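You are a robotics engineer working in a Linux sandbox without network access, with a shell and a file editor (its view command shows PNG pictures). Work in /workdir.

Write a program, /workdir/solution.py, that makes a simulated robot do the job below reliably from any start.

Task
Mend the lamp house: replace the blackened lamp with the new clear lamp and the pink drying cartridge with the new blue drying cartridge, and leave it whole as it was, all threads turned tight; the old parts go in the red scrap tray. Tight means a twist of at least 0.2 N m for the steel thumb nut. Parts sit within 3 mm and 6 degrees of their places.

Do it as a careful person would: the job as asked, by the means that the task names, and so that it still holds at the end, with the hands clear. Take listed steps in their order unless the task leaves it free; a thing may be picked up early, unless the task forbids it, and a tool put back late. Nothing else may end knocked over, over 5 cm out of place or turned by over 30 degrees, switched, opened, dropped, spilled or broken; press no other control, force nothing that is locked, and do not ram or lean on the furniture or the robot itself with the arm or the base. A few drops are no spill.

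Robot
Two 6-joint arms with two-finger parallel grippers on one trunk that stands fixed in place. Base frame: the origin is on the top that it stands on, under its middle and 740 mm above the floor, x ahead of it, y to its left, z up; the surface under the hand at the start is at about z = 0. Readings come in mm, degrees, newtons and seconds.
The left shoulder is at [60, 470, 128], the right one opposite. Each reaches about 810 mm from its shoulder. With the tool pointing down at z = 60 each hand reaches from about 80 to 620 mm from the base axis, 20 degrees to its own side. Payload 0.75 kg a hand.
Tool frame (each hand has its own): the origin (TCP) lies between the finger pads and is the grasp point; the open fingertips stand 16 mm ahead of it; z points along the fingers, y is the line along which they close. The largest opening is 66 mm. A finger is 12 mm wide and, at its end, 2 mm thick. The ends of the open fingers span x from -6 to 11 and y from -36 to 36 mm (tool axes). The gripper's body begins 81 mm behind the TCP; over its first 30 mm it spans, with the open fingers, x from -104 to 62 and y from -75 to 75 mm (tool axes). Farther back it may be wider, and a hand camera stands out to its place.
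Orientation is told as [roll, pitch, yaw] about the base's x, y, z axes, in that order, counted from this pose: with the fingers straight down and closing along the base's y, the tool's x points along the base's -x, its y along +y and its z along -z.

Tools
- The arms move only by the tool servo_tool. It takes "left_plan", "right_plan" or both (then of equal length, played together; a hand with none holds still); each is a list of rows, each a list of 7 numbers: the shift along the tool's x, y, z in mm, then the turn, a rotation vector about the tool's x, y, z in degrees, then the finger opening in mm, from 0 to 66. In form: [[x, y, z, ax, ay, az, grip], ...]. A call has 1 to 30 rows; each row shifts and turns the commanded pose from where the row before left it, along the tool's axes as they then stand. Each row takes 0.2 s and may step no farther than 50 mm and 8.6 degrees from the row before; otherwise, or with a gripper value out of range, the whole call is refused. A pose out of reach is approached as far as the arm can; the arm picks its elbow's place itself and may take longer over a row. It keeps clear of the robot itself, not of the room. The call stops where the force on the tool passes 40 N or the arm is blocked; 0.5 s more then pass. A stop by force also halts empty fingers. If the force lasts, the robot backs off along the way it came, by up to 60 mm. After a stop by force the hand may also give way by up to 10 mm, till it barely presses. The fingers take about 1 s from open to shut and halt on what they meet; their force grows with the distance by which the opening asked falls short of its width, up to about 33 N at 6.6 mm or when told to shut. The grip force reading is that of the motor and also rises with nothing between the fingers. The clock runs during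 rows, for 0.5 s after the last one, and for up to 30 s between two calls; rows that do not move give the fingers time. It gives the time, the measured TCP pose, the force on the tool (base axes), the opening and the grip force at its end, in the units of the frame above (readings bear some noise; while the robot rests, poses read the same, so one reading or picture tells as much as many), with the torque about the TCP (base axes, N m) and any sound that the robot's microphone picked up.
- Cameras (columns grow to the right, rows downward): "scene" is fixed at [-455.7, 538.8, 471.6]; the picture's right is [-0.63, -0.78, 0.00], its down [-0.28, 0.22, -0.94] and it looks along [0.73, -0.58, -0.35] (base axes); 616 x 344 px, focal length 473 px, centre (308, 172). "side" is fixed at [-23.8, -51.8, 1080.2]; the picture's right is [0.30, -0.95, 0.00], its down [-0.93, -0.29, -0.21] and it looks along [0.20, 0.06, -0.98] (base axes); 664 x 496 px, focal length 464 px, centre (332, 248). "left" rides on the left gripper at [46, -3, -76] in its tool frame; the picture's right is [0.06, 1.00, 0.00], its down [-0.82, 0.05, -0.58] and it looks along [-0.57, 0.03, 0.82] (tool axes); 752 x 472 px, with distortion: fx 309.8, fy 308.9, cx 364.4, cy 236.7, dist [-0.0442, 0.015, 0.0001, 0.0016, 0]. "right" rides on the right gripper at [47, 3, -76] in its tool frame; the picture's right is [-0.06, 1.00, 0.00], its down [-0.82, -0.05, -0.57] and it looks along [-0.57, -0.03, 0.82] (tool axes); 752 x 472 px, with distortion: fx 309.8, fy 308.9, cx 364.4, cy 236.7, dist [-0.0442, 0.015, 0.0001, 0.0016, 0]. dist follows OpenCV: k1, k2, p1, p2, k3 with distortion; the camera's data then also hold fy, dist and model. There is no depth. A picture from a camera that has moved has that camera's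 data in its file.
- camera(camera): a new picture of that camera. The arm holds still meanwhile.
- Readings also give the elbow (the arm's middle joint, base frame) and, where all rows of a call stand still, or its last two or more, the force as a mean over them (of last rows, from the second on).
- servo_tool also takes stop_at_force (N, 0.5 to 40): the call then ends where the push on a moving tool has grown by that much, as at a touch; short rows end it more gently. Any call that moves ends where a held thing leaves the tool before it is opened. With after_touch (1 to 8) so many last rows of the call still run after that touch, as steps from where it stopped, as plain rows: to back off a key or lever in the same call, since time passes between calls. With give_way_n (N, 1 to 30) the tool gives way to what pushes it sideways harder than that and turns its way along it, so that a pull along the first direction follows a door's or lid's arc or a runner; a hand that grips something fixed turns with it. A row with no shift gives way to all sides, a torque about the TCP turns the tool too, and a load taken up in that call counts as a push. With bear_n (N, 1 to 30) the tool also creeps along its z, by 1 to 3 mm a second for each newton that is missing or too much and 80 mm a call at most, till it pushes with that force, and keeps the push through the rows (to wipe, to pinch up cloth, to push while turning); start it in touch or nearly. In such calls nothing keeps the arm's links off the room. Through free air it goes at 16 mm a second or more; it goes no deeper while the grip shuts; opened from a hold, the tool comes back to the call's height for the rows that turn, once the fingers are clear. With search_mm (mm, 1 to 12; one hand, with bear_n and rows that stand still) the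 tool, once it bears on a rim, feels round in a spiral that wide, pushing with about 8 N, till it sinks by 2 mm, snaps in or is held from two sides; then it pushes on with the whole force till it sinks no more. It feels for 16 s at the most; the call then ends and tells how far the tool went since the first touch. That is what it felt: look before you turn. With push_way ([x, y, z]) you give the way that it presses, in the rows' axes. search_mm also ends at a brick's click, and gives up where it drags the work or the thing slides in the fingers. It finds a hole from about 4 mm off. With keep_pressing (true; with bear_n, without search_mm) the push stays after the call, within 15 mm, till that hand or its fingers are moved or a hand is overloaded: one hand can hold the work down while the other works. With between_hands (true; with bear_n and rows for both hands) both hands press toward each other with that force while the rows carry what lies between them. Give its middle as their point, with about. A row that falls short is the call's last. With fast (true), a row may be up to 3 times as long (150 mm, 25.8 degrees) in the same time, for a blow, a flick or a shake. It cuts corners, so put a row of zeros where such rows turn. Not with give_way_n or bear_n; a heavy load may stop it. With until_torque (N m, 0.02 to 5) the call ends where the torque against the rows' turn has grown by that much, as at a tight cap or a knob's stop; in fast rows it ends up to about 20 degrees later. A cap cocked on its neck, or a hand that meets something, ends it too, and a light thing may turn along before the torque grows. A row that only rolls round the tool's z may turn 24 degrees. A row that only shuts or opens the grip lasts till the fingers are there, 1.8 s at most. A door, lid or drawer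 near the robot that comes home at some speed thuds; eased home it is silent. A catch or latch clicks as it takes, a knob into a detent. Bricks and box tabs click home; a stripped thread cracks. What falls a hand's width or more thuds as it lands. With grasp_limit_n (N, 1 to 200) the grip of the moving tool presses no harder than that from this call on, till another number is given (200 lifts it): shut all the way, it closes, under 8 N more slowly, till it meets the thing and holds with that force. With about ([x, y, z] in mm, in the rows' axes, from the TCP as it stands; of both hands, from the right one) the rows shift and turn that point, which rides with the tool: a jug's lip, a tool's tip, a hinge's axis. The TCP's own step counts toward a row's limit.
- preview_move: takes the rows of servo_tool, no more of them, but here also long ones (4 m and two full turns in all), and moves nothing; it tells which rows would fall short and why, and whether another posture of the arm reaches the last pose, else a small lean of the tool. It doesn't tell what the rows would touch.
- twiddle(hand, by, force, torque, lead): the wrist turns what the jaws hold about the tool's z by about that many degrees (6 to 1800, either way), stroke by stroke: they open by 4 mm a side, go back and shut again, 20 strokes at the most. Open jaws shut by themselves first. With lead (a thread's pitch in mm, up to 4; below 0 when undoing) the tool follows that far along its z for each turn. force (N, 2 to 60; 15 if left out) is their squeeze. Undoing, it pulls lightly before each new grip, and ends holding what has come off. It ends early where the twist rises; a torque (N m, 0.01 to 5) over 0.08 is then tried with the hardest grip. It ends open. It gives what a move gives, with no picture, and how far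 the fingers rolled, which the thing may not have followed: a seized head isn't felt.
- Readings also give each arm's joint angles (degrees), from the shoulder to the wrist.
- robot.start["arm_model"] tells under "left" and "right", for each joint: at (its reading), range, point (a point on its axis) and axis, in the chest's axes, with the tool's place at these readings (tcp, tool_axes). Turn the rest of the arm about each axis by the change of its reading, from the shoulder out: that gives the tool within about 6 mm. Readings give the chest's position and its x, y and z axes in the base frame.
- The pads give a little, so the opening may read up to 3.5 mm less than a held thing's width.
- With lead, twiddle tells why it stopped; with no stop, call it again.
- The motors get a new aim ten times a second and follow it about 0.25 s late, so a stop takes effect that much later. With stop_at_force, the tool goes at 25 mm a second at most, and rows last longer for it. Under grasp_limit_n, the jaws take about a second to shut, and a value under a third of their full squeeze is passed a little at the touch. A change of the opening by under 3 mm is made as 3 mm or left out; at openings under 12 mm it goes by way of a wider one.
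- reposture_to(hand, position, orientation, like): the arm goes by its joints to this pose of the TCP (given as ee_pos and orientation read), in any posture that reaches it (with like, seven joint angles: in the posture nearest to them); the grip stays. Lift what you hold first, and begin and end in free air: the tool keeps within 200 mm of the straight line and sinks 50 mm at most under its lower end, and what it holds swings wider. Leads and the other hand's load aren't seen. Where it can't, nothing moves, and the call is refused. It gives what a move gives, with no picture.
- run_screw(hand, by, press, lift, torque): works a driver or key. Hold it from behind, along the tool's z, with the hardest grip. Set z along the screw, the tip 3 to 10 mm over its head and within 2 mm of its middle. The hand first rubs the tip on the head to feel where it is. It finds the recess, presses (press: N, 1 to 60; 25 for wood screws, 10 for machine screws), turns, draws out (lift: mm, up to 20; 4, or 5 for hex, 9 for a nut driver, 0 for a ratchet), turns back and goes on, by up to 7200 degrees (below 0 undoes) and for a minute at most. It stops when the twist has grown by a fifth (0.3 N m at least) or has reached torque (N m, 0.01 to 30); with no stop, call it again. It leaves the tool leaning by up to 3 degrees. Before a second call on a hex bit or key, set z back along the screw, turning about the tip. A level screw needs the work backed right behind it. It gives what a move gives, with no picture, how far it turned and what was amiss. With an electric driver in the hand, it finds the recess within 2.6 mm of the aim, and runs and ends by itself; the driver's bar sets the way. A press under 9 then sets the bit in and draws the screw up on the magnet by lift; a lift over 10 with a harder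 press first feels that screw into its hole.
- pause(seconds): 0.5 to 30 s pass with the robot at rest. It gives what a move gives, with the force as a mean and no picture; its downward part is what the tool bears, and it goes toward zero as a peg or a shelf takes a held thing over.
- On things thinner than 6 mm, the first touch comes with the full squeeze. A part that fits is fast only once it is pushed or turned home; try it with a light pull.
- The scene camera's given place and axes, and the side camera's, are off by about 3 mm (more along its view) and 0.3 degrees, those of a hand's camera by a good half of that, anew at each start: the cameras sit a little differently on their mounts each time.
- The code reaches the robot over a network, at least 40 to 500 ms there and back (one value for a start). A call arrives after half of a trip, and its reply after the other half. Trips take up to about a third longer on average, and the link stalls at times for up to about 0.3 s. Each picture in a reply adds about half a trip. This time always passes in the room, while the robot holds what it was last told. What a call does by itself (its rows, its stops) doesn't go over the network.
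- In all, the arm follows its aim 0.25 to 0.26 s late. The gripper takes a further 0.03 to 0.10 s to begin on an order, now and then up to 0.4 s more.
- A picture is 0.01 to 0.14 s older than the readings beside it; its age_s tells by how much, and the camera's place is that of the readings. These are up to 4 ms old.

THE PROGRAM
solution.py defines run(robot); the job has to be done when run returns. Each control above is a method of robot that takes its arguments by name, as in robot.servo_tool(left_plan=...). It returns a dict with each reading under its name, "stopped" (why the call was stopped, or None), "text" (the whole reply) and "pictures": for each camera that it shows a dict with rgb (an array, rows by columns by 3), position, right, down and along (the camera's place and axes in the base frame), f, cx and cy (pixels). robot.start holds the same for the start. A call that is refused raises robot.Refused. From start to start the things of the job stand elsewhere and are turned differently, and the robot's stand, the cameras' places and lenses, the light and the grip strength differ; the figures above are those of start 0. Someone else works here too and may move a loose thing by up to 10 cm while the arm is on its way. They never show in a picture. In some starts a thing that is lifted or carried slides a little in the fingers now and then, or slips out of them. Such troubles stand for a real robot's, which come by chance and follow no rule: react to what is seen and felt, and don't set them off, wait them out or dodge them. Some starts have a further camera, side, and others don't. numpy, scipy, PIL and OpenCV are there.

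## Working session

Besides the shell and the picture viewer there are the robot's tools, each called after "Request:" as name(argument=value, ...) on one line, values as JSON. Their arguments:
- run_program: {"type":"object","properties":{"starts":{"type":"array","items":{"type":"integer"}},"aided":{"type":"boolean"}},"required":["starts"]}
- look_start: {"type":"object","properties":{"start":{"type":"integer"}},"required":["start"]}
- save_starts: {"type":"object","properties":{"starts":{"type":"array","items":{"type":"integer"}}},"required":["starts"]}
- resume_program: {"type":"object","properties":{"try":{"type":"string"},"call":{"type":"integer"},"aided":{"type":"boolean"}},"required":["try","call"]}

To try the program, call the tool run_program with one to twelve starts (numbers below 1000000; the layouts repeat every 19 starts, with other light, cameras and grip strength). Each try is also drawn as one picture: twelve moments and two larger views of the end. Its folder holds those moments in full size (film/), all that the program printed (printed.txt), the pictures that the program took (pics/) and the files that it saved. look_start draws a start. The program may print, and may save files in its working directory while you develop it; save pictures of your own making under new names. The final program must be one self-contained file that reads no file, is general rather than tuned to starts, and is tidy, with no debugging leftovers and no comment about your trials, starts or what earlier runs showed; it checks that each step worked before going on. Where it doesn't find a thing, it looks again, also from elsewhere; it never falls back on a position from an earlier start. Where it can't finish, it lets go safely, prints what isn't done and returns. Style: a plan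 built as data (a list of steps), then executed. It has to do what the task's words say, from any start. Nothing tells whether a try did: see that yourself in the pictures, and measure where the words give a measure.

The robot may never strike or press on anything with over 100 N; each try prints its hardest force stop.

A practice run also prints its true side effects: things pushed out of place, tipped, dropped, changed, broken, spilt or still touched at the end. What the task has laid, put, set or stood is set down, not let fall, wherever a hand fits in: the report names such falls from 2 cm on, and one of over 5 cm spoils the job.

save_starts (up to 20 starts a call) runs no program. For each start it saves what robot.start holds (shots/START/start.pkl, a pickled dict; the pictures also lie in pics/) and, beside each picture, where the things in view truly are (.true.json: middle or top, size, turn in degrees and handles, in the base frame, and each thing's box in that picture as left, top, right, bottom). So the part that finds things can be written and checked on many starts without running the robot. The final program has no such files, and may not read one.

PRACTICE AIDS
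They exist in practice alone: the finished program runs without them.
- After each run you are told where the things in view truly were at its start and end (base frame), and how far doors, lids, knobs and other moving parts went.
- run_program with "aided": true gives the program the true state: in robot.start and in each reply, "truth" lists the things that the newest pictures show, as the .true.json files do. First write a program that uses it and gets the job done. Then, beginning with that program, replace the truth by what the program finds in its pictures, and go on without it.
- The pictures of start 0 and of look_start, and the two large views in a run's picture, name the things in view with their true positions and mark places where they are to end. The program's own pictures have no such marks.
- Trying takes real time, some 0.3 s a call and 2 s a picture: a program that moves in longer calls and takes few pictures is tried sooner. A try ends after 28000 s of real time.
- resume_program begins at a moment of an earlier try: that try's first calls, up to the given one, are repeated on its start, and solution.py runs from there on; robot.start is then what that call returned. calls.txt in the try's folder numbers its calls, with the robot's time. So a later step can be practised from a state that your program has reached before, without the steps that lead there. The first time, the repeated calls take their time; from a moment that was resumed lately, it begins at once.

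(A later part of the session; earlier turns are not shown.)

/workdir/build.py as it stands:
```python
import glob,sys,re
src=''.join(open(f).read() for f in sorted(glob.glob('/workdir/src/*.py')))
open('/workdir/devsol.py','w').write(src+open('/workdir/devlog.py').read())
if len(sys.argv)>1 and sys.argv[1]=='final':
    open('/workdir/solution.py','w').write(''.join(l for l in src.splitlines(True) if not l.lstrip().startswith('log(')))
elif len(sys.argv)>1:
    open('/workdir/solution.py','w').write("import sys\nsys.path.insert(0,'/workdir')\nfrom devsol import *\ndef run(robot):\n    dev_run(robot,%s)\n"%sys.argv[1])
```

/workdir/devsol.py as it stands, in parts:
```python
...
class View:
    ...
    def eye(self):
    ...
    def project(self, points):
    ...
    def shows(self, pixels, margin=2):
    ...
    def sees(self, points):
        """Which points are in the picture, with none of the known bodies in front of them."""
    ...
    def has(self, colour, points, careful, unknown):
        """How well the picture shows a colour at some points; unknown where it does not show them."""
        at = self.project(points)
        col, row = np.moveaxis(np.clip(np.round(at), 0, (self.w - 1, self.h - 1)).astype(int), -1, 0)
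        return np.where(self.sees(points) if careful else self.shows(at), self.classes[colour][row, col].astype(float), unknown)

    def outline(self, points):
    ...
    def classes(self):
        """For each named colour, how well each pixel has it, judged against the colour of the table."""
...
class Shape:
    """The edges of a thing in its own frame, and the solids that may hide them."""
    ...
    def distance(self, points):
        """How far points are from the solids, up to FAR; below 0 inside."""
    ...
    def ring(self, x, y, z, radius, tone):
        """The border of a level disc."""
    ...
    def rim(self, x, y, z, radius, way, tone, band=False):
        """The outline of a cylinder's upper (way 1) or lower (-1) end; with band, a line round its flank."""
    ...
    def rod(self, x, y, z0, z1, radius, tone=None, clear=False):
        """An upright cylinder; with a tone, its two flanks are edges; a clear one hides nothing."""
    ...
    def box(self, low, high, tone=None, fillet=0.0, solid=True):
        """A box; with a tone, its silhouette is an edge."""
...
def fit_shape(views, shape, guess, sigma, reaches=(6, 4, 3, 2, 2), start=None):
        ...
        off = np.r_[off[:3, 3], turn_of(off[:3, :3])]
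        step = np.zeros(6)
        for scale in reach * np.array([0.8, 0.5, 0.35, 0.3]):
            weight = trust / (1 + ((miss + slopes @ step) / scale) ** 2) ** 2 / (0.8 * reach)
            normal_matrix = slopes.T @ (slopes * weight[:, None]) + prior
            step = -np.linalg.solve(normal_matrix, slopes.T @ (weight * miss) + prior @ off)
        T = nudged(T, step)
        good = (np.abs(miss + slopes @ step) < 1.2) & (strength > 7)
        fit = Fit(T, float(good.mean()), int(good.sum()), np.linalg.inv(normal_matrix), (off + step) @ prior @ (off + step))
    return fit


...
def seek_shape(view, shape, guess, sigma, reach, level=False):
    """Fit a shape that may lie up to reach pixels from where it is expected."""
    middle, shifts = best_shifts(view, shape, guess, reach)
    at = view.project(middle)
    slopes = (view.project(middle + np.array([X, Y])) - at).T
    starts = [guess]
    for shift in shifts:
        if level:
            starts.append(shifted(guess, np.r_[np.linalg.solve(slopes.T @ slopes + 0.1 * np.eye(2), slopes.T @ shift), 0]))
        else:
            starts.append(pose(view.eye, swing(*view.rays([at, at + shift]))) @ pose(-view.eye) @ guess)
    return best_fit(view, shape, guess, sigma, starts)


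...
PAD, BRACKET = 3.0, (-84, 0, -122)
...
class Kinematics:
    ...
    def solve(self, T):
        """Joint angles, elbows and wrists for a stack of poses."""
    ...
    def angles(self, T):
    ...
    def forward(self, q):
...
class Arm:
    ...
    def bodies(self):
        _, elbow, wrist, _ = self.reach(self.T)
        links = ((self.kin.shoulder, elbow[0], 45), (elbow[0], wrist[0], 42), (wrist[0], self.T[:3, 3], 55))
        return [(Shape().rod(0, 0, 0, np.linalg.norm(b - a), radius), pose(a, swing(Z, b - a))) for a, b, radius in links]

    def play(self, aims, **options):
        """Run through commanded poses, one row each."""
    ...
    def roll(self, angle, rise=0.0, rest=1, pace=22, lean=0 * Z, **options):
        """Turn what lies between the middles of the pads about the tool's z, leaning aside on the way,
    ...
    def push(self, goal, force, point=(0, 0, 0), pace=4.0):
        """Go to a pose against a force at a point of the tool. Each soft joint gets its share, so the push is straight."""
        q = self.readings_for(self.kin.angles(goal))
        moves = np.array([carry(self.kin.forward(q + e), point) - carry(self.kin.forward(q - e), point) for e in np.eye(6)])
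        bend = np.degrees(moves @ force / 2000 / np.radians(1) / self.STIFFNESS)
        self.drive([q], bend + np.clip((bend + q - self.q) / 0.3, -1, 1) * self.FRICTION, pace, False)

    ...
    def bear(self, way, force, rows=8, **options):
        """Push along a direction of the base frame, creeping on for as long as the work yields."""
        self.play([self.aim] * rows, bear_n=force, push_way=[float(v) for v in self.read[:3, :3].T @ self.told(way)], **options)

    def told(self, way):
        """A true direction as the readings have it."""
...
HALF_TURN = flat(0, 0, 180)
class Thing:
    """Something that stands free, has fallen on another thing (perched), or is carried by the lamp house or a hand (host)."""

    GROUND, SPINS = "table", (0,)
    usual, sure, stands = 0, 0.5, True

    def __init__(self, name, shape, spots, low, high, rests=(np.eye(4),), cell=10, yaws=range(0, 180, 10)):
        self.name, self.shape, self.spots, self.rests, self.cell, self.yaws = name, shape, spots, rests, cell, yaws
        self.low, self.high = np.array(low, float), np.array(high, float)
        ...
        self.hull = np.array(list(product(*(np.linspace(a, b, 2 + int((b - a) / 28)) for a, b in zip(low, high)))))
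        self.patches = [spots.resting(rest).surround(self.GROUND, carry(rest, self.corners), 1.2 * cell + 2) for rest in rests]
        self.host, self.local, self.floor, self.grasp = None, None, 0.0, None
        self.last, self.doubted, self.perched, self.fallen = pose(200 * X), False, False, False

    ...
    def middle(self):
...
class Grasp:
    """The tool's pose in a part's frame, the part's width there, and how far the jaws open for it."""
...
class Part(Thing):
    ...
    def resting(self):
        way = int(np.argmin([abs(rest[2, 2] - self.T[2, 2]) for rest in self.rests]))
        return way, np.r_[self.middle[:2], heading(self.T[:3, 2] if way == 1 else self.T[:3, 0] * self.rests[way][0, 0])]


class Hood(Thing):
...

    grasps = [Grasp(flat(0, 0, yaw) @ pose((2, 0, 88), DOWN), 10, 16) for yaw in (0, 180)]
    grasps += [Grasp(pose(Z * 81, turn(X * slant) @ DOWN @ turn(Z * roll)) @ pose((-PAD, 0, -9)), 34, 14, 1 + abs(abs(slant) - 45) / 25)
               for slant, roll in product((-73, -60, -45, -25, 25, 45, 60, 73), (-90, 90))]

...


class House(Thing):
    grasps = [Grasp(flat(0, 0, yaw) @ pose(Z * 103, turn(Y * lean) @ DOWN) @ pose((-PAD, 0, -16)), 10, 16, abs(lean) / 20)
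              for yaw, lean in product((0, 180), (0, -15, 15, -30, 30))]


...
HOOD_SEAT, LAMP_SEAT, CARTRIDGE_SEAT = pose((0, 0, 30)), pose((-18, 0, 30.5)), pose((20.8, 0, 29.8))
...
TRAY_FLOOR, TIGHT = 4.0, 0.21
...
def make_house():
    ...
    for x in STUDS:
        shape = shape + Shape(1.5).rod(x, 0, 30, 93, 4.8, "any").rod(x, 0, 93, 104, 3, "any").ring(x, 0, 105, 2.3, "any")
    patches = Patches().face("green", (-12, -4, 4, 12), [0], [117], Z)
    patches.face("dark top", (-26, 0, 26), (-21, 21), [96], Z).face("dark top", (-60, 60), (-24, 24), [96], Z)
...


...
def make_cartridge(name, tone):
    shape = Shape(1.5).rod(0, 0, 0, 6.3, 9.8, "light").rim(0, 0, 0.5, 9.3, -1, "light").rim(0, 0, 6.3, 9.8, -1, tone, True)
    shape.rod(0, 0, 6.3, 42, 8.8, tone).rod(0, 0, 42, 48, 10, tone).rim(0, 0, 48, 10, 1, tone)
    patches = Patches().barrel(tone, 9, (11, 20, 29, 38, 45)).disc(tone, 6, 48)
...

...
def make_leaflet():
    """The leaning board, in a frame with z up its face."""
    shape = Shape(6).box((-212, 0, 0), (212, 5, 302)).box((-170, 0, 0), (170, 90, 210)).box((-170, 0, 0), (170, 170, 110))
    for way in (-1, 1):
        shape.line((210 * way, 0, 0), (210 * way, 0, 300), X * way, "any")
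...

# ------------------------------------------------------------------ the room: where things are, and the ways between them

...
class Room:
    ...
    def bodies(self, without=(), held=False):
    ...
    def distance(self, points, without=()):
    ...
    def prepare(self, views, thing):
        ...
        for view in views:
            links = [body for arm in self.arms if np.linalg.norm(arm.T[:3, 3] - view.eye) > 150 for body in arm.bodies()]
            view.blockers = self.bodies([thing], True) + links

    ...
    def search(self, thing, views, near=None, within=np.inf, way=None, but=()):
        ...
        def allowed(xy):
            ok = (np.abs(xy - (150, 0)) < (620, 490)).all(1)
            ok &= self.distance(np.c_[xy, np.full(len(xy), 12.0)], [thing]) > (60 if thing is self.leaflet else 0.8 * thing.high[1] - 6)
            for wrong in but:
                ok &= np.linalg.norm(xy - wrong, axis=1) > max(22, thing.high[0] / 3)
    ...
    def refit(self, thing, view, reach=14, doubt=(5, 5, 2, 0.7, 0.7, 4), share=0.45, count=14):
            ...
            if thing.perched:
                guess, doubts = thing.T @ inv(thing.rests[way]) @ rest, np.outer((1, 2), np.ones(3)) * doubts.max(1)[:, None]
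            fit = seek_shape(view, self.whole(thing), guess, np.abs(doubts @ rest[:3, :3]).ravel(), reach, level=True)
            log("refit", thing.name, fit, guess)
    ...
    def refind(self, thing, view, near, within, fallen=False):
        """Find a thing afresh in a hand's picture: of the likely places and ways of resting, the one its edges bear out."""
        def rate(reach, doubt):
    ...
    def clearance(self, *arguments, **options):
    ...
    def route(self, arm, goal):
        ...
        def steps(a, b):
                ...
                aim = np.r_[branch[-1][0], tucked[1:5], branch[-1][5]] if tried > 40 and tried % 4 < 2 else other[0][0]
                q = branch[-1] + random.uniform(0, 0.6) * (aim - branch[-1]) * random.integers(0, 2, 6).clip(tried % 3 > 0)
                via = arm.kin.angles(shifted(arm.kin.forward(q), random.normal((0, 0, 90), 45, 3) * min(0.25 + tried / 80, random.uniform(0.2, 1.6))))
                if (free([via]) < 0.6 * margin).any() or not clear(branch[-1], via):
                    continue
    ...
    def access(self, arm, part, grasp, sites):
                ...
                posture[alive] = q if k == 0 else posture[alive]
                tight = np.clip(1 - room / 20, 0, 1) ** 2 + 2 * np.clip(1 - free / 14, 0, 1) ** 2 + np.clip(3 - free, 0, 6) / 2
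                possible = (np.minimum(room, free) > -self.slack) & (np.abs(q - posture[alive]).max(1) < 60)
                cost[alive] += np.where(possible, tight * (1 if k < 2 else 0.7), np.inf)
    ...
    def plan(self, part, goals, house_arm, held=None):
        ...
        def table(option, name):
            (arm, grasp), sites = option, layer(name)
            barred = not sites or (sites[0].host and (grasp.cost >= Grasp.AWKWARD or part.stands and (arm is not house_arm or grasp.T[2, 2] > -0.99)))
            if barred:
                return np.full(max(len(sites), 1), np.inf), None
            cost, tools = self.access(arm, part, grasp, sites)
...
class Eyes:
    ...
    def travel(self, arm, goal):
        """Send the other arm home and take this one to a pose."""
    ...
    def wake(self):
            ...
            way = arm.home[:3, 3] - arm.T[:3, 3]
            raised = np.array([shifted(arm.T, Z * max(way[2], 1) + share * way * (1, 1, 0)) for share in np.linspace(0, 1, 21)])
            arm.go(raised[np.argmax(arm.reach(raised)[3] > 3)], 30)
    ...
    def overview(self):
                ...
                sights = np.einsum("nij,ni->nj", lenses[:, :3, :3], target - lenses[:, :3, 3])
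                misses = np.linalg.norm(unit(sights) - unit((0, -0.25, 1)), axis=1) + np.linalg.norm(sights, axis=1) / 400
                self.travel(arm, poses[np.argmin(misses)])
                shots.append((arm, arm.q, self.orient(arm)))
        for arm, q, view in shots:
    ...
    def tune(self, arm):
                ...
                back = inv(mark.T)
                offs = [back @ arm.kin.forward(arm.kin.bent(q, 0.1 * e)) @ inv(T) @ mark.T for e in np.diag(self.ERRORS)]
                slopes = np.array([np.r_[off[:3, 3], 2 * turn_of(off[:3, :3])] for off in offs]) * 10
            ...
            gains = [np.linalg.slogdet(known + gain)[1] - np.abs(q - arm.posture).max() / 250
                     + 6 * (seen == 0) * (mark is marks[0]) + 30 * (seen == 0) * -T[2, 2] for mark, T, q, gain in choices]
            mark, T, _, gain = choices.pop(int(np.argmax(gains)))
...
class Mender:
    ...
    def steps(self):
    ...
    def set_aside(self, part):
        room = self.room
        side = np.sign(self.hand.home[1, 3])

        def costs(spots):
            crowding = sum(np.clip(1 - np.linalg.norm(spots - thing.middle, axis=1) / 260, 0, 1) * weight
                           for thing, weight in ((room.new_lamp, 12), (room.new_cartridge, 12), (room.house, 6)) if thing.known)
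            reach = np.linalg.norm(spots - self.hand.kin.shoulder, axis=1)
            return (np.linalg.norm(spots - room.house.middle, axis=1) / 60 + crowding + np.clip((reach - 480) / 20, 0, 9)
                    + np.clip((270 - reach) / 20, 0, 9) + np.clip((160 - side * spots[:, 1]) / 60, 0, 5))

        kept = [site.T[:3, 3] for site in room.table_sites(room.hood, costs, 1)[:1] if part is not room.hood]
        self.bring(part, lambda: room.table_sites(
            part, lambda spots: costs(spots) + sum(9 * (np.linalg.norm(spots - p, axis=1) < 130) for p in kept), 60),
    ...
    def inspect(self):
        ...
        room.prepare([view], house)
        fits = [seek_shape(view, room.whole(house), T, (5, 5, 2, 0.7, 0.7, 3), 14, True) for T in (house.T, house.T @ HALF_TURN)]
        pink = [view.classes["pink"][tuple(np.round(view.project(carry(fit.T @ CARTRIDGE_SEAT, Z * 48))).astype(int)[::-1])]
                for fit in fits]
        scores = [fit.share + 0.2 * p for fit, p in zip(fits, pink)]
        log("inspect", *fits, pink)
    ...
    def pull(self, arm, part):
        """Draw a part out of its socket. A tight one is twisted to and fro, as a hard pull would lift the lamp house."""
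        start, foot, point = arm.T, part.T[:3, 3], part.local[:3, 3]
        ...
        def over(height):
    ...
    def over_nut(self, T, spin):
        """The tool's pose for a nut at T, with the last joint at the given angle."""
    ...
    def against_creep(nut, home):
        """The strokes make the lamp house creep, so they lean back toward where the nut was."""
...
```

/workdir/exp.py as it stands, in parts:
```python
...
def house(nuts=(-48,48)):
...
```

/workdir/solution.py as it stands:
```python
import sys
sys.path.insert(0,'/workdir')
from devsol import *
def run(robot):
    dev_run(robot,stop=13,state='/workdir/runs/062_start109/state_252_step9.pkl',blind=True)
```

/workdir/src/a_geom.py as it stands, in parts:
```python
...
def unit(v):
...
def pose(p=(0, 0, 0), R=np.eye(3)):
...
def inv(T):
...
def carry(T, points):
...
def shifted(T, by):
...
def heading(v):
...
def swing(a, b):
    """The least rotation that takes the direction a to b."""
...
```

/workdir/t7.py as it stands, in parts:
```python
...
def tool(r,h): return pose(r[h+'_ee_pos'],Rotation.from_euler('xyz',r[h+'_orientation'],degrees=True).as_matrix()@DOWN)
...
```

```bash
cd /workdir && sed -n 291,540p src/g_job.py
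```

```text
    def place(self, arm, part, site, target):
        room, eyes = self.room, self.eyes
        support, local = site.support, site.local @ inv(site.T) @ target
        if site.host and part in room.nuts:
            seat = support.T @ site.local
            local = inv(support.T) @ self.over_nut(seat, self.sweep(seat)[0]) @ inv(part.grasp.T)

        def above(height):
            return shifted(support.T @ local if support else local, Z * height) @ inv(part.local)

        if site.host and part is room.hood:
            self.peek(arm, part, above(site.lift))
        eyes.travel(arm, above(site.lift))
        view = eyes.in_hand(arm, part)
        if support and part is not room.hood:
            eyes.check(arm, support, 24, view)
        if site.host:
            return self.mount(arm, part, site.local, above)
        arm.settle(above(22), 2.0, part.local[:3, 3], 3, pace=10, tries=3)
        self.work(arm, above(0), (1.5, 3), part.local[:3, 3], step=6)
        height = arm.T[2, 3] - above(0)[2, 3]
        log("set down", part.name, height, arm)
        if height > 7:
            room.taken.append(part.middle)
            arm.go(above(site.lift), 12)
            raise Hitch(f"something is in the way of the {part.name}")
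        part.put(part.T)
        part.floor = site.floor
        arm.jaws(0, 1.5)
        self.let_go(arm, part.grasp.opening, room.BACK_OFF if part not in room.nuts else 45)
        eyes.check(arm, part, 20)

    # ---- putting parts on the lamp house

    def peek(self, arm, part, over):
        """The hood in the hand hides what is below it, so look at the lamp house from beside it."""
        poses = np.array([over @ pose((0, way * 75, 0)) for way in (-1, 1)])
        _, room, free = self.room.clearance(arm, poses, arm.width, part)
        self.eyes.travel(arm, poses[np.argmax(np.minimum(room, free))])
        self.eyes.check(arm, self.room.house, 24, self.eyes.in_hand(arm, part))

    def mount(self, arm, part, seat, above):
        room, eyes = self.room, self.eyes
        depth, forces = {room.hood: (12, (2, 4)), room.new_lamp: (11, (3, 7)),
                         room.new_cartridge: (13.7, (3, 8, 13, 18))}.get(part, (9, (2,)))
        point = carry(part.local, Z * (63 if part is room.hood else 0))
        if part is room.hood:
            arm.settle(above(depth + 3), 0.5, point, pace=8, tries=10)
        else:
            arm.settle(above(depth + 20), 1.5, point, 4, tries=3)
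            eyes.check(arm, room.house, 10, eyes.in_hand(arm, part))
            self.close_in(arm, room.house, lambda: above(depth + 4), 0.8, point)
        log("mark", "mount")
        self.clicks = self.heard()
        left = self.work(arm, above(-3), forces, point) - 3
        if part in room.nuts:
            return self.start_thread(part, seat)
        if left > 4:
            arm.bear(-Z, 8, search_mm=5)
            sunk = "sank" in arm.text
            log("searched", arm.stopped)
            arm.relax()
            left = self.work(arm, pose(np.r_[arm.T[:2, 3], above(-3)[2, 3]], arm.T[:3, :3]), forces, point) - 3
            if left > depth - (2 if sunk else 5):
                arm.go(above(depth + 25), 8)
                raise Hitch(f"the {part.name} does not go in")
        arm.push(arm.T, 0 * Z)
        part.put(seat, room.house)
        self.let_go(arm, part.grasp.opening - 2)
        eyes.check(arm, room.house)

    def heard(self):
        return sum(arm.clicks for arm in self.arms)

    def press_home(self, part):
        """Press a part into its socket with the shut fingertips: the lamp till it clicks, the cartridge to its stop."""
        room, eyes, arm, tip = self.room, self.eyes, self.hand, np.array([3.4, 0, 16.1])
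        clicks = part is room.new_lamp
        if clicks and self.heard() > self.clicks:
            return
        arm.grip = 0.0
        grasp = Grasp(pose(Z * part.high[2], DOWN) @ pose(-tip), 0, 0)
        hold = inv(part.T) @ room.access(arm, part, grasp, [Site(part.T)])[1][0]

        def over(height):
            return shifted(part.T @ hold, Z * height)

        eyes.travel(arm, over(45))
        eyes.check(arm, room.house, 26)
        self.close_in(arm, room.house, lambda: over(12), 1.5, tip)
        left = self.work(arm, over(-8), (4, 11, 17, 23, 29, 35), tip,
                         lambda: self.heard() > self.clicks if clicks else arm.force[2] > 29) - 8
        arm.push(arm.T, 0 * Z)
        arm.go(over(45), 10)
        log("pressed", left, self.heard() - self.clicks)
        if left < -6:
            part.lose()
            raise Hitch(f"the {part.name} is not in its socket")
        if left > 5.5 or (clicks and self.heard() == self.clicks):
            raise Hitch(f"the {part.name} is not home")

    # ---- the thumb nuts

    def over_nut(self, T, spin):
        """The tool's pose for a nut at T, with the last joint at the given angle."""
        grasp = self.room.nuts[0].grasps[0].T
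        return self.hand.spun(T @ pose(Z * grasp[2, 3], DOWN), spin) @ pose(-X * grasp[0, 3])

    def sweep(self, T):
        """The widest range of the last joint through which the hand can turn a nut at T."""
        spins = np.arange(-165, 166, 15)
        _, _, free = self.room.clearance(self.hand, [self.over_nut(T, spin) for spin in spins], 34, without=[self.room.house])
        runs = [(a, b) for a, b in product(range(len(spins)), repeat=2) if a + 4 <= b and (free[a:b + 1] > 0).all()]
        if not runs:
            raise Hitch("there is no room to turn a thumb nut")
        return spins[list(max(runs, key=lambda run: run[1] - run[0]))]

    @staticmethod
    def against_creep(nut, home):
        """The strokes make the lamp house creep, so they lean back toward where the nut was."""
        way = (home - nut.middle) * (1, 1, 0)
        return unit(way) * min(1.5 * np.linalg.norm(way), 10)

    def unscrew(self, nut):
        """Undo a nut stroke by stroke; in the later strokes a light pull lifts it as soon as it is free."""
        arm, house, home = self.hand, self.room.house, nut.middle
        low, high = self.sweep(nut.T)
        for _ in range(int(10 * 360 / (high - low))):
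            self.close_in(arm, house, lambda: self.over_nut(nut.T, high), 1.3)
            held, before, lean = self.grip(arm, nut), arm.T[2, 3], self.against_creep(nut, home)
            if nut.local[2, 3] - NUT_SEATS[0][2, 3] < 3.5:
                turned = arm.roll(low - high, (high - low) / 360, lean=lean)
            else:
                turned = arm.roll(low - high, rest=7, lean=lean, bear_n=2, push_way=[0, 0, -1])
            log("stroke", turned, arm.T[2, 3] - before, arm)
            if arm.T[2, 3] - before < 6 and (arm.T[2, 3] - before > 1.6 or nut.local[2, 3] > 100.6):
                arm.bear(Z, 3, 10)
                log("tug", arm.T[2, 3] - before, arm)
            if arm.T[2, 3] - before > 4:
                return held
            nut.local = shifted(nut.local, Z * min(-turned / 360, 102 - nut.local[2, 3]))
            arm.jaws(nut.grasp.opening - 2)
            arm.roll(high - arm.q[5])
        self.let_go(arm, nut.grasp.opening, 40)
        raise Hitch("a thumb nut does not come off")

    def start_thread(self, nut, seat):
        """Turn a nut onto its stud, and let go of it only when a light pull shows that the thread holds."""
        arm, house = self.hand, self.room.house
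        start = arm.T
        if self.room.troubles.count((nut, arm, nut.grasp)) > 2:
            arm.bear(-Z, 3, search_mm=4)
            log("searched", arm.stopped)
        turned = arm.roll(self.sweep(house.T @ seat)[1] - arm.q[5], bear_n=3, until_torque=TIGHT)
        log("first stroke", turned, arm.T[2, 3] - start[2, 3], arm)
        cocked, before = bool(arm.stopped), arm.T[2, 3]
        if cocked:
            arm.roll(-turned - 10, rest=3, bear_n=2, push_way=[0, 0, -1])
        else:
            arm.bear(Z, 3, 10)
            if 1 < arm.T[2, 3] - before < 4:
                arm.bear(Z, 4, 10)
        log("tug", arm.T[2, 3] - before, arm)
        if cocked or arm.T[2, 3] - before > 3.5:
            arm.go(shifted(start, Z * 30), 6)
            raise Hitch("a thumb nut does not take the thread")
        nut.put(shifted(seat, Z * (6 - turned / 360)), house)

    def tighten(self, nut):
        """Turn a nut down stroke by stroke till the twist stops it, and a short turn in a new grip stops too."""
        arm, house, turns, stops = self.hand, self.room.house, 102 - nut.local[2, 3], 0
        (low, high), home = self.sweep(nut.T), nut.middle
        if gap(arm.T, self.over_nut(nut.T, low))[0] > 12:
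            arm.grip = nut.grasp.opening
            self.approach(arm, nut, lambda: self.over_nut(nut.T, low), 40)
        while stops < 2 and turns < 9:
            angle, pace = (32, 3) if stops else (high - low, 22 if turns + (high - low) / 360 < 5.6 else 10)
            first = np.clip(arm.q[5], low, high - angle)
            arm.jaws(nut.grasp.opening - 2)
            arm.roll(first - arm.q[5])
            self.close_in(arm, house, lambda: self.over_nut(nut.T, first), 1.3)
            self.grip(arm, nut)
            turned = arm.roll(angle, -angle / 360, 2, pace, self.against_creep(nut, home) * (pace > 10), until_torque=TIGHT)
            log("stroke", turned, turns, arm)
            turns, stops = turns + turned / 360, (stops + 1) * bool(arm.stopped)
            nut.put(pose(np.r_[nut.local[:2, 3], max(102 - turns, 96)]), house)
        self.let_go(arm, nut.grasp.opening, 40)
        if turns < 5:
            self.pick(arm, nut, nut.grasp, None)
            raise Hitch("a thumb nut jams before it is down")
        if stops < 2:
            raise Hitch("a thumb nut does not get tight")

    # ---- running the plan

    def recover(self):
        """After a hitch: note what has slipped out of a hand, back away from what was hit, and find what is in doubt."""
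        for arm in self.arms:
            blocked = "force" in (arm.stopped or "") or "block" in (arm.stopped or "")
            for part in self.room.carried_by(arm):
                arm.jaws(0)
                if arm.width < part.grasp.width - 7:
                    part.lose()
            loaded = self.room.carried_by(arm)
            if not loaded and not arm.grip:
                arm.jaws(min(arm.width + 12, 66))
            if blocked:
                self.bumped = True
                arm.go(shifted(arm.T, 25 * (Z if loaded else -arm.T[:3, 2])), 6, free=False)
                arm.aim = arm.read
        for thing in self.room.things:
            if thing.doubted:
                thing.doubted = False
                self.eyes.hunt(thing)

    def attempt(self, name, action, *arguments):
        for tried in range(self.TRIES):
            try:
                if tried:
                    self.recover()
                action(*arguments)
                return True
            except (Hitch, ValueError, cv2.error) as hitch:
                print(f"{name}: {hitch}")
                log("HITCH", hitch)
        return False

    def let_go_of_all(self):
        for arm in self.arms:
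            for part in self.room.carried_by(arm):
                self.bring(part, lambda: self.room.table_sites(
                    part, lambda spots: np.linalg.norm(spots - part.middle, axis=1) / 100, 60), lambda: part.host is None)
        self.clear()


def run(robot):
    mender = Mender(robot)
    steps = mender.steps()
    while steps and mender.attempt(*steps[0]):
        steps.pop(0)
    if steps:
        mender.attempt("let go safely", mender.let_go_of_all)
        print("Not done: " + "; ".join(name for name, *_ in steps) + ".")
    else:
        print("The lamp house is mended.")
```

```bash
cd /workdir && python3 build.py final && python3 - <<'E'
import ast,re,collections
src=open('solution.py').read()
t=ast.parse(src)
print(len(src.splitlines()),'lines')
for i,l in enumerate(src.splitlines(),1):
    if len(l)>120: print(i,len(l),l.strip()[:90])
# names defined but never loaded
loads=collections.Counter()
for n in ast.walk(t):
    if isinstance(n,ast.Name) and isinstance(n.ctx,ast.Load): loads[n.id]+=1
    if isinstance(n,ast.Attribute) and isinstance(n.ctx,ast.Load): loads[n.attr]+=1
for n in ast.walk(t):
    if isinstance(n,(ast.FunctionDef,ast.ClassDef)) and not loads[n.name] and not n.name.startswith('__'): print('unused def',n.name)
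    if isinstance(n,ast.Attribute) and isinstance(n.ctx,ast.Store) and not loads[n.attr]: print('unused attr',n.attr,n.lineno)
    if isinstance(n,ast.Name) and isinstance(n.ctx,ast.Store) and not loads[n.id] and n.id!='_': print('unused name',n.id,n.lineno)
for f in ast.walk(t):
    if isinstance(f,ast.FunctionDef):
        ld={n.id for n in ast.walk(f) if isinstance(n,ast.Name) and isinstance(n.ctx,ast.Load)}
        st={(n.id,n.lineno) for n in ast.walk(f) if isinstance(n,ast.Name) and isinstance(n.ctx,ast.Store)}
        for a,l in st:
            if a not in ld and a!='_': print('unused local',f.name,a,l)
        for a in f.args.args:
            if a.arg not in ld and a.arg!='self': print('unused arg',f.name,a.arg)
print('log' , len(re.findall(r'(?<![\w.])log\(',src)))
E
python3 -m pyflakes solution.py 2>&1 | head; head -20 runs/062_start109/calls.txt; ls runs/062_start109 | head -30
```

```text
2174 lines
165 128 return np.where(self.sees(points) if careful else self.shows(at), self.classes[colour][row
399 124 fit = Fit(T, float(good.mean()), int(good.sum()), np.linalg.inv(normal_matrix), (off + ste
435 123 starts.append(shifted(guess, np.r_[np.linalg.solve(slopes.T @ slopes + 0.1 * np.eye(2), sl
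704 122 return [(Shape().rod(0, 0, 0, np.linalg.norm(b - a), radius), pose(a, swing(Z, b - a))) fo
777 123 """Go to a pose against a force at a point of the tool. Each soft joint gets its share, so
779 124 moves = np.array([carry(self.kin.forward(q + e), point) - carry(self.kin.forward(q - e), p
789 128 self.play([self.aim] * rows, bear_n=force, push_way=[float(v) for v in self.read[:3, :3].T
820 126 """Something that stands free, has fallen on another thing (perched), or is carried by the
830 127 self.patches = [spots.resting(rest).surround(self.GROUND, carry(rest, self.corners), 1.2 *
907 121 return way, np.r_[self.middle[:2], heading(self.T[:3, 2] if way == 1 else self.T[:3, 0] * 
914 136 grasps += [Grasp(pose(Z * 81, turn(X * slant) @ DOWN @ turn(Z * roll)) @ pose((-PAD, 0, -9
926 122 grasps = [Grasp(flat(0, 0, yaw) @ pose(Z * 103, turn(Y * lean) @ DOWN) @ pose((-PAD, 0, -1
953 121 shape = shape + Shape(1.5).rod(x, 0, 30, 93, 4.8, "any").rod(x, 0, 93, 104, 3, "any").ring
1000 123 shape = Shape(1.5).rod(0, 0, 0, 6.3, 9.8, "light").rim(0, 0, 0.5, 9.3, -1, "light").rim(0,
1030 122 shape = Shape(6).box((-212, 0, 0), (212, 5, 302)).box((-170, 0, 0), (170, 90, 210)).box((-
1049 122 # ------------------------------------------------------------------ the room: where thing
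1100 121 links = [body for arm in self.arms if np.linalg.norm(arm.T[:3, 3] - view.eye) > 150 for bo
1110 136 ok &= self.distance(np.c_[xy, np.full(len(xy), 12.0)], [thing]) > (60 if thing is self.lea
1182 125 guess, doubts = thing.T @ inv(thing.rests[way]) @ rest, np.outer((1, 2), np.ones(3)) * dou
1192 124 """Find a thing afresh in a hand's picture: of the likely places and ways of resting, the 
1291 123 q = branch[-1] + random.uniform(0, 0.6) * (aim - branch[-1]) * random.integers(0, 2, 6).cl
1292 150 via = arm.kin.angles(shifted(arm.kin.forward(q), random.normal((0, 0, 90), 45, 3) * min(0.
1361 129 stages = [(share * way, width) for share in (0, 1, 0.4) for way, width in ((backs, grasp.o
1370 127 tight = np.clip(1 - room / 20, 0, 1) ** 2 + 2 * np.clip(1 - free / 14, 0, 1) ** 2 + np.cli
1398 150 barred = not sites or (sites[0].host and (grasp.cost >= Grasp.AWKWARD or part.stands and (
1461 128 raised = np.array([shifted(arm.T, Z * max(way[2], 1) + share * way * (1, 1, 0)) for share 
1517 122 misses = np.linalg.norm(unit(sights) - unit((0, -0.25, 1)), axis=1) + np.linalg.norm(sight
1565 131 key=lambda m: np.linalg.norm(m.middle - arm.kin.shoulder) - 150 * (m is room.house) + 60 *
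1570 121 offs = [back @ arm.kin.forward(arm.kin.bent(q, 0.1 * e)) @ inv(T) @ mark.T for e in np.dia
1578 122 + 6 * (seen == 0) * (mark is marks[0]) + 30 * (seen == 0) * -T[2, 2] for mark, T, q, gain 
1731 128 for thing, weight in ((room.new_lamp, 12), (room.new_cartridge, 12), (room.house, 6)) if t
1733 121 return (np.linalg.norm(spots - room.house.middle, axis=1) / 60 + crowding + np.clip((reach
1749 129 fits = [seek_shape(view, room.whole(house), T, (5, 5, 2, 0.7, 0.7, 3), 14, True) for T in 
1750 124 pink = [view.classes["pink"][tuple(np.round(view.project(carry(fit.T @ CARTRIDGE_SEAT, Z *
1798 126 stops = [between(house.T, goal, t) @ pose(X * tack * (i % 2)) for i, t in enumerate(np.lin
1908 121 """Draw a part out of its socket. A tight one is twisted to and fro, as a hard pull would 
2048 126 _, _, free = self.room.clearance(self.hand, [self.over_nut(T, spin) for spin in spins], 34
2114 124 turned = arm.roll(angle, -angle / 360, 2, pace, self.against_creep(nut, home) * (pace > 10
2127 121 """After a hitch: note what has slipped out of a hand, back away from what was hit, and fi
2161 122 part, lambda spots: np.linalg.norm(spots - part.middle, axis=1) / 100, 60), lambda: part.h
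log 0
python3.13: No module named pyflakes
1 1.3 s servo_tool
2 4.3 s servo_tool
3 4.6 s camera
4 6.8 s servo_tool
5 9.0 s servo_tool
6 9.2 s camera
7 9.7 s camera
8 15.5 s servo_tool
9 17.2 s servo_tool
10 17.5 s camera
11 21.9 s servo_tool
12 23.6 s servo_tool
13 23.9 s camera
14 31.6 s servo_tool
15 33.4 s servo_tool
16 35.2 s servo_tool
17 35.4 s camera
18 43.1 s servo_tool
19 44.3 s servo_tool
20 46.0 s servo_tool
calls.txt
film
film.png
fits.pkl
log.txt
pics
printed.txt
solution.py
state_0_step0.pkl
state_144_step6.pkl
state_222_step7.pkl
state_249_step8.pkl
state_252_step9.pkl
state_283_step10.pkl
state_320_mount.pkl
state_340_step11.pkl
state_36_step2.pkl
state_401_step12.pkl
state_464_mount.pkl
state_491_step13.pkl
state_513_mount.pkl
state_524_step14.pkl
state_52_step3.pkl
state_549_mount.pkl
state_612_step15.pkl
state_633_mount.pkl
state_697_step16.pkl
state_697_step17.pkl
state_699_end.pkl
state_69_step4.pkl
```

```bash
cd /workdir && cp solution.py v/pre_tidy.py && cp -r src v/src_pre_tidy && cat ed.py && python3 - <<'E'
import glob
def sub(a,b):
    hit=[f for f in glob.glob('src/*.py') if a in open(f).read()]
    assert len(hit)==1,(a,hit)
    s=open(hit[0]).read(); assert s.count(a)==1,a
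    open(hit[0],'w').write(s.replace(a,b))
sub('''        return np.where(self.sees(points) if careful else self.shows(at), self.classes[colour][row, col].astype(float), unknown)
''','''        return np.where(self.sees(points) if careful else self.shows(at),
                        self.classes[colour][row, col].astype(float), unknown)
''')
sub('''np.linalg.inv(normal_matrix), (off + step) @ prior @ (off + step))''','''np.linalg.inv(normal_matrix),
                  (off + step) @ prior @ (off + step))''')
sub('''            starts.append(shifted(guess, np.r_[np.linalg.solve(slopes.T @ slopes + 0.1 * np.eye(2), slopes.T @ shift), 0]))
''','''            way = np.linalg.solve(slopes.T @ slopes + 0.1 * np.eye(2), slopes.T @ shift)
            starts.append(shifted(guess, np.r_[way, 0]))
''')
sub('''pose(a, swing(Z, b - a))) for a, b, radius in links]''','''pose(a, swing(Z, b - a)))
                for a, b, radius in links]''')
sub('''"""Go to a pose against a force at a point of the tool. Each soft joint gets its share, so the push is straight."""''',
    '''"""Go to a pose against a force at a point of the tool; each soft joint gets its share of the push."""''')
sub('''carry(self.kin.forward(q - e), point) for e in np.eye(6)])''','''carry(self.kin.forward(q - e), point)
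                          for e in np.eye(6)])''')
sub('''        self.play([self.aim] * rows, bear_n=force, push_way=[float(v) for v in self.read[:3, :3].T @ self.told(way)], **options)
''','''        own = self.read[:3, :3].T @ self.told(way)
        self.play([self.aim] * rows, bear_n=force, push_way=[float(v) for v in own], **options)
''')
sub('''"""Something that stands free, has fallen on another thing (perched), or is carried by the lamp house or a hand (host)."""''',
    '''"""Something that stands free, lies on another thing (perched), or is carried by the house or a hand (host)."""''')
sub('''1.2 * cell + 2) for rest in rests]''','''1.2 * cell + 2)
                        for rest in rests]''')
sub('''        return way, np.r_[self.middle[:2], heading(self.T[:3, 2] if way == 1 else self.T[:3, 0] * self.rests[way][0, 0])]
''','''        ahead = self.T[:3, 2] if way == 1 else self.T[:3, 0] * self.rests[way][0, 0]
        return way, np.r_[self.middle[:2], heading(ahead)]
''')
sub('''@ pose((-PAD, 0, -9)), 34, 14, 1 + abs(abs(slant) - 45) / 25)''','''@ pose((-PAD, 0, -9)),
                     34, 14, 1 + abs(abs(slant) - 45) / 25)''')
sub('''@ pose((-PAD, 0, -16)), 10, 16, abs(lean) / 20)''','''@ pose((-PAD, 0, -16)),
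                    10, 16, abs(lean) / 20)''')
sub('''        shape = shape + Shape(1.5).rod(x, 0, 30, 93, 4.8, "any").rod(x, 0, 93, 104, 3, "any").ring(x, 0, 105, 2.3, "any")
''','''        post = Shape(1.5).rod(x, 0, 30, 93, 4.8, "any")
        shape = shape + post.rod(x, 0, 93, 104, 3, "any").ring(x, 0, 105, 2.3, "any")
''')
sub('''.rim(0, 0, 0.5, 9.3, -1, "light").rim(0, 0, 6.3, 9.8, -1, tone, True)
''','''.rim(0, 0, 0.5, 9.3, -1, "light")
    shape.rim(0, 0, 6.3, 9.8, -1, tone, True)
''')
sub('''.box((-170, 0, 0), (170, 90, 210)).box((-170, 0, 0), (170, 170, 110))
''','''.box((-170, 0, 0), (170, 90, 210))
    shape.box((-170, 0, 0), (170, 170, 110))
''')
sub('''the room: where things are, and the ways between them''','''the room: places, and the ways between them''')
sub('''            links = [body for arm in self.arms if np.linalg.norm(arm.T[:3, 3] - view.eye) > 150 for body in arm.bodies()]
''','''            links = [body for arm in self.arms if np.linalg.norm(arm.T[:3, 3] - view.eye) > 150
                     for body in arm.bodies()]
''')
sub('''            ok &= self.distance(np.c_[xy, np.full(len(xy), 12.0)], [thing]) > (60 if thing is self.leaflet else 0.8 * thing.high[1] - 6)
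''','''            apart = 60 if thing is self.leaflet else 0.8 * thing.high[1] - 6
            ok &= self.distance(np.c_[xy, np.full(len(xy), 12.0)], [thing]) > apart
''')
sub('''                guess, doubts = thing.T @ inv(thing.rests[way]) @ rest, np.outer((1, 2), np.ones(3)) * doubts.max(1)[:, None]
''','''                guess = thing.T @ inv(thing.rests[way]) @ rest
                doubts = np.outer((1, 2), np.ones(3)) * doubts.max(1)[:, None]
''')
sub('''"""Find a thing afresh in a hand's picture: of the likely places and ways of resting, the one its edges bear out."""''',
    '''"""Find a thing afresh in a hand's picture: of the likely poses, the one that its edges bear out best."""''')
sub('''                q = branch[-1] + random.uniform(0, 0.6) * (aim - branch[-1]) * random.integers(0, 2, 6).clip(tried % 3 > 0)
                via = arm.kin.angles(shifted(arm.kin.forward(q), random.normal((0, 0, 90), 45, 3) * min(0.25 + tried / 80, random.uniform(0.2, 1.6))))
''','''                way = random.uniform(0, 0.6) * (aim - branch[-1]) * random.integers(0, 2, 6).clip(tried % 3 > 0)
                aside = random.normal((0, 0, 90), 45, 3) * min(0.25 + tried / 80, random.uniform(0.2, 1.6))
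                via = arm.kin.angles(shifted(arm.kin.forward(branch[-1] + way), aside))
''')
sub('''for share in (0, 1, 0.4) for way, width in ((backs''','''for share in (0, 1, 0.4)
                  for way, width in ((backs''')
sub('''                tight = np.clip(1 - room / 20, 0, 1) ** 2 + 2 * np.clip(1 - free / 14, 0, 1) ** 2 + np.clip(3 - free, 0, 6) / 2
''','''                tight = (np.clip(1 - room / 20, 0, 1) ** 2 + 2 * np.clip(1 - free / 14, 0, 1) ** 2
                         + np.clip(3 - free, 0, 6) / 2)
''')
sub('''            barred = not sites or (sites[0].host and (grasp.cost >= Grasp.AWKWARD or part.stands and (arm is not house_arm or grasp.T[2, 2] > -0.99)))
            if barred:
''','''            from_above = arm is house_arm and grasp.T[2, 2] <= -0.99
            fits_house = grasp.cost < Grasp.AWKWARD and (from_above or not part.stands)
            if not sites or (sites[0].host and not fits_house):
''')
sub('''share * way * (1, 1, 0)) for share in np.linspace(0, 1, 21)])''','''share * way * (1, 1, 0))
                               for share in np.linspace(0, 1, 21)])''')
sub('''                misses = np.linalg.norm(unit(sights) - unit((0, -0.25, 1)), axis=1) + np.linalg.norm(sights, axis=1) / 400
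                self.travel(arm, poses[np.argmin(misses)])
''','''                misses = np.linalg.norm(unit(sights) - unit((0, -0.25, 1)), axis=1)
                self.travel(arm, poses[np.argmin(misses + np.linalg.norm(sights, axis=1) / 400)])
''')
sub('''np.linalg.norm(m.middle - arm.kin.shoulder) - 150 * (m is room.house) + 60''','''np.linalg.norm(m.middle - arm.kin.shoulder)
                       - 150 * (m is room.house) + 60''')
sub('''@ inv(T) @ mark.T for e in np.diag(self.ERRORS)]''','''@ inv(T) @ mark.T
                        for e in np.diag(self.ERRORS)]''')
sub('''30 * (seen == 0) * -T[2, 2] for mark, T, q, gain in choices]''','''30 * (seen == 0) * -T[2, 2]
                     for mark, T, q, gain in choices]''')
sub('''        side = np.sign(self.hand.home[1, 3])

        def costs(spots):
            crowding = sum(np.clip(1 - np.linalg.norm(spots - thing.middle, axis=1) / 260, 0, 1) * weight
                           for thing, weight in ((room.new_lamp, 12), (room.new_cartridge, 12), (room.house, 6)) if thing.known)
            reach = np.linalg.norm(spots - self.hand.kin.shoulder, axis=1)
            return (np.linalg.norm(spots - room.house.middle, axis=1) / 60 + crowding + np.clip((reach - 480) / 20, 0, 9)
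                    + np.clip((270 - reach) / 20, 0, 9) + np.clip((160 - side * spots[:, 1]) / 60, 0, 5))
''','''        side = np.sign(self.hand.home[1, 3])
        needed = (room.new_lamp, 12), (room.new_cartridge, 12), (room.house, 6)

        def costs(spots):
            crowding = sum(np.clip(1 - np.linalg.norm(spots - thing.middle, axis=1) / 260, 0, 1) * weight
                           for thing, weight in needed if thing.known)
            reach = np.linalg.norm(spots - self.hand.kin.shoulder, axis=1)
            return (np.linalg.norm(spots - room.house.middle, axis=1) / 60 + crowding
                    + np.clip((reach - 480) / 20, 0, 9) + np.clip((270 - reach) / 20, 0, 9)
                    + np.clip((160 - side * spots[:, 1]) / 60, 0, 5))
''')
sub('''(5, 5, 2, 0.7, 0.7, 3), 14, True) for T in (house.T, house.T @ HALF_TURN)]
        pink = [view.classes["pink"][tuple(np.round(view.project(carry(fit.T @ CARTRIDGE_SEAT, Z * 48))).astype(int)[::-1])]
                for fit in fits]
''','''(5, 5, 2, 0.7, 0.7, 3), 14, True)
                for T in (house.T, house.T @ HALF_TURN)]
        tops = [view.project(carry(fit.T @ CARTRIDGE_SEAT, Z * 48)) for fit in fits]
        pink = [view.classes["pink"][row, col] for col, row in np.round(tops).astype(int)]
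''')
sub('''pose(X * tack * (i % 2)) for i, t in''','''pose(X * tack * (i % 2))
                 for i, t in''')
sub('''"""Draw a part out of its socket. A tight one is twisted to and fro, as a hard pull would lift the lamp house."""''',
    '''"""Draw a part out of its socket. A tight one is twisted to and fro, as a hard pull would lift the house."""''')
sub('''        _, _, free = self.room.clearance(self.hand, [self.over_nut(T, spin) for spin in spins], 34, without=[self.room.house])
''','''        poses = [self.over_nut(T, spin) for spin in spins]
        _, _, free = self.room.clearance(self.hand, poses, 34, without=[self.room.house])
''')
sub('''            turned = arm.roll(angle, -angle / 360, 2, pace, self.against_creep(nut, home) * (pace > 10), until_torque=TIGHT)
''','''            lean = self.against_creep(nut, home) * (pace > 10)
            turned = arm.roll(angle, -angle / 360, 2, pace, lean, until_torque=TIGHT)
''')
sub('''"""After a hitch: note what has slipped out of a hand, back away from what was hit, and find what is in doubt."""''',
    '''"""After a hitch: note what has slipped out of a hand, back away from what was hit, find what is in doubt."""''')
sub('''                    part, lambda spots: np.linalg.norm(spots - part.middle, axis=1) / 100, 60), lambda: part.host is None)
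''','''                    part, lambda spots: np.linalg.norm(spots - part.middle, axis=1) / 100, 60),
                    lambda: part.host is None)
''')
E
python3 - <<'E'
p='/workdir/src/a_geom.py'
s=open(p).read()
if not s.startswith('"""'):
    s='''"""Mend the lamp house: new lamp, new drying cartridge, the old ones in the scrap tray, the thumb nuts tight.

The plan is the list in Mender.steps. Each step measures the things by their colours and edges in the pictures,
moves the arms clear of all that is known, and checks what it did; after a hitch it looks again and starts over.
Lengths are in mm, angles in degrees, forces in N; a pose is a 4 by 4 matrix in the base frame.
"""
'''+s
    open(p,'w').write(s)
E
python3 build.py final && awk 'length>120{print FNR": "length}' solution.py; python3 -c "import ast;ast.parse(open('/workdir/solution.py').read())"; wc -l solution.py; grep -n -i -E "start [0-9]|trial|run [0-9]|debug|open\(|pickle|truth" solution.py
```

```text
def sub(p,a,b,n=1):
    p='/workdir/src/'+[f for f in __import__('os').listdir('/workdir/src') if f.startswith(p)][0]
    s=open(p).read(); assert a in s,(p,a); open(p,'w').write(s.replace(a,b) if n==0 else s.replace(a,b,n))
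def cut(p,a,b,new):
    p='/workdir/src/'+[f for f in __import__('os').listdir('/workdir/src') if f.startswith(p)][0]
    s=open(p).read(); i=s.index(a); j=s.index(b,i) if b else len(s); open(p,'w').write(s[:i]+new+s[j:])
2211 solution.py
```

```bash
cd /workdir && cp solution.py final_v1.py
```

```text
(no output)
```

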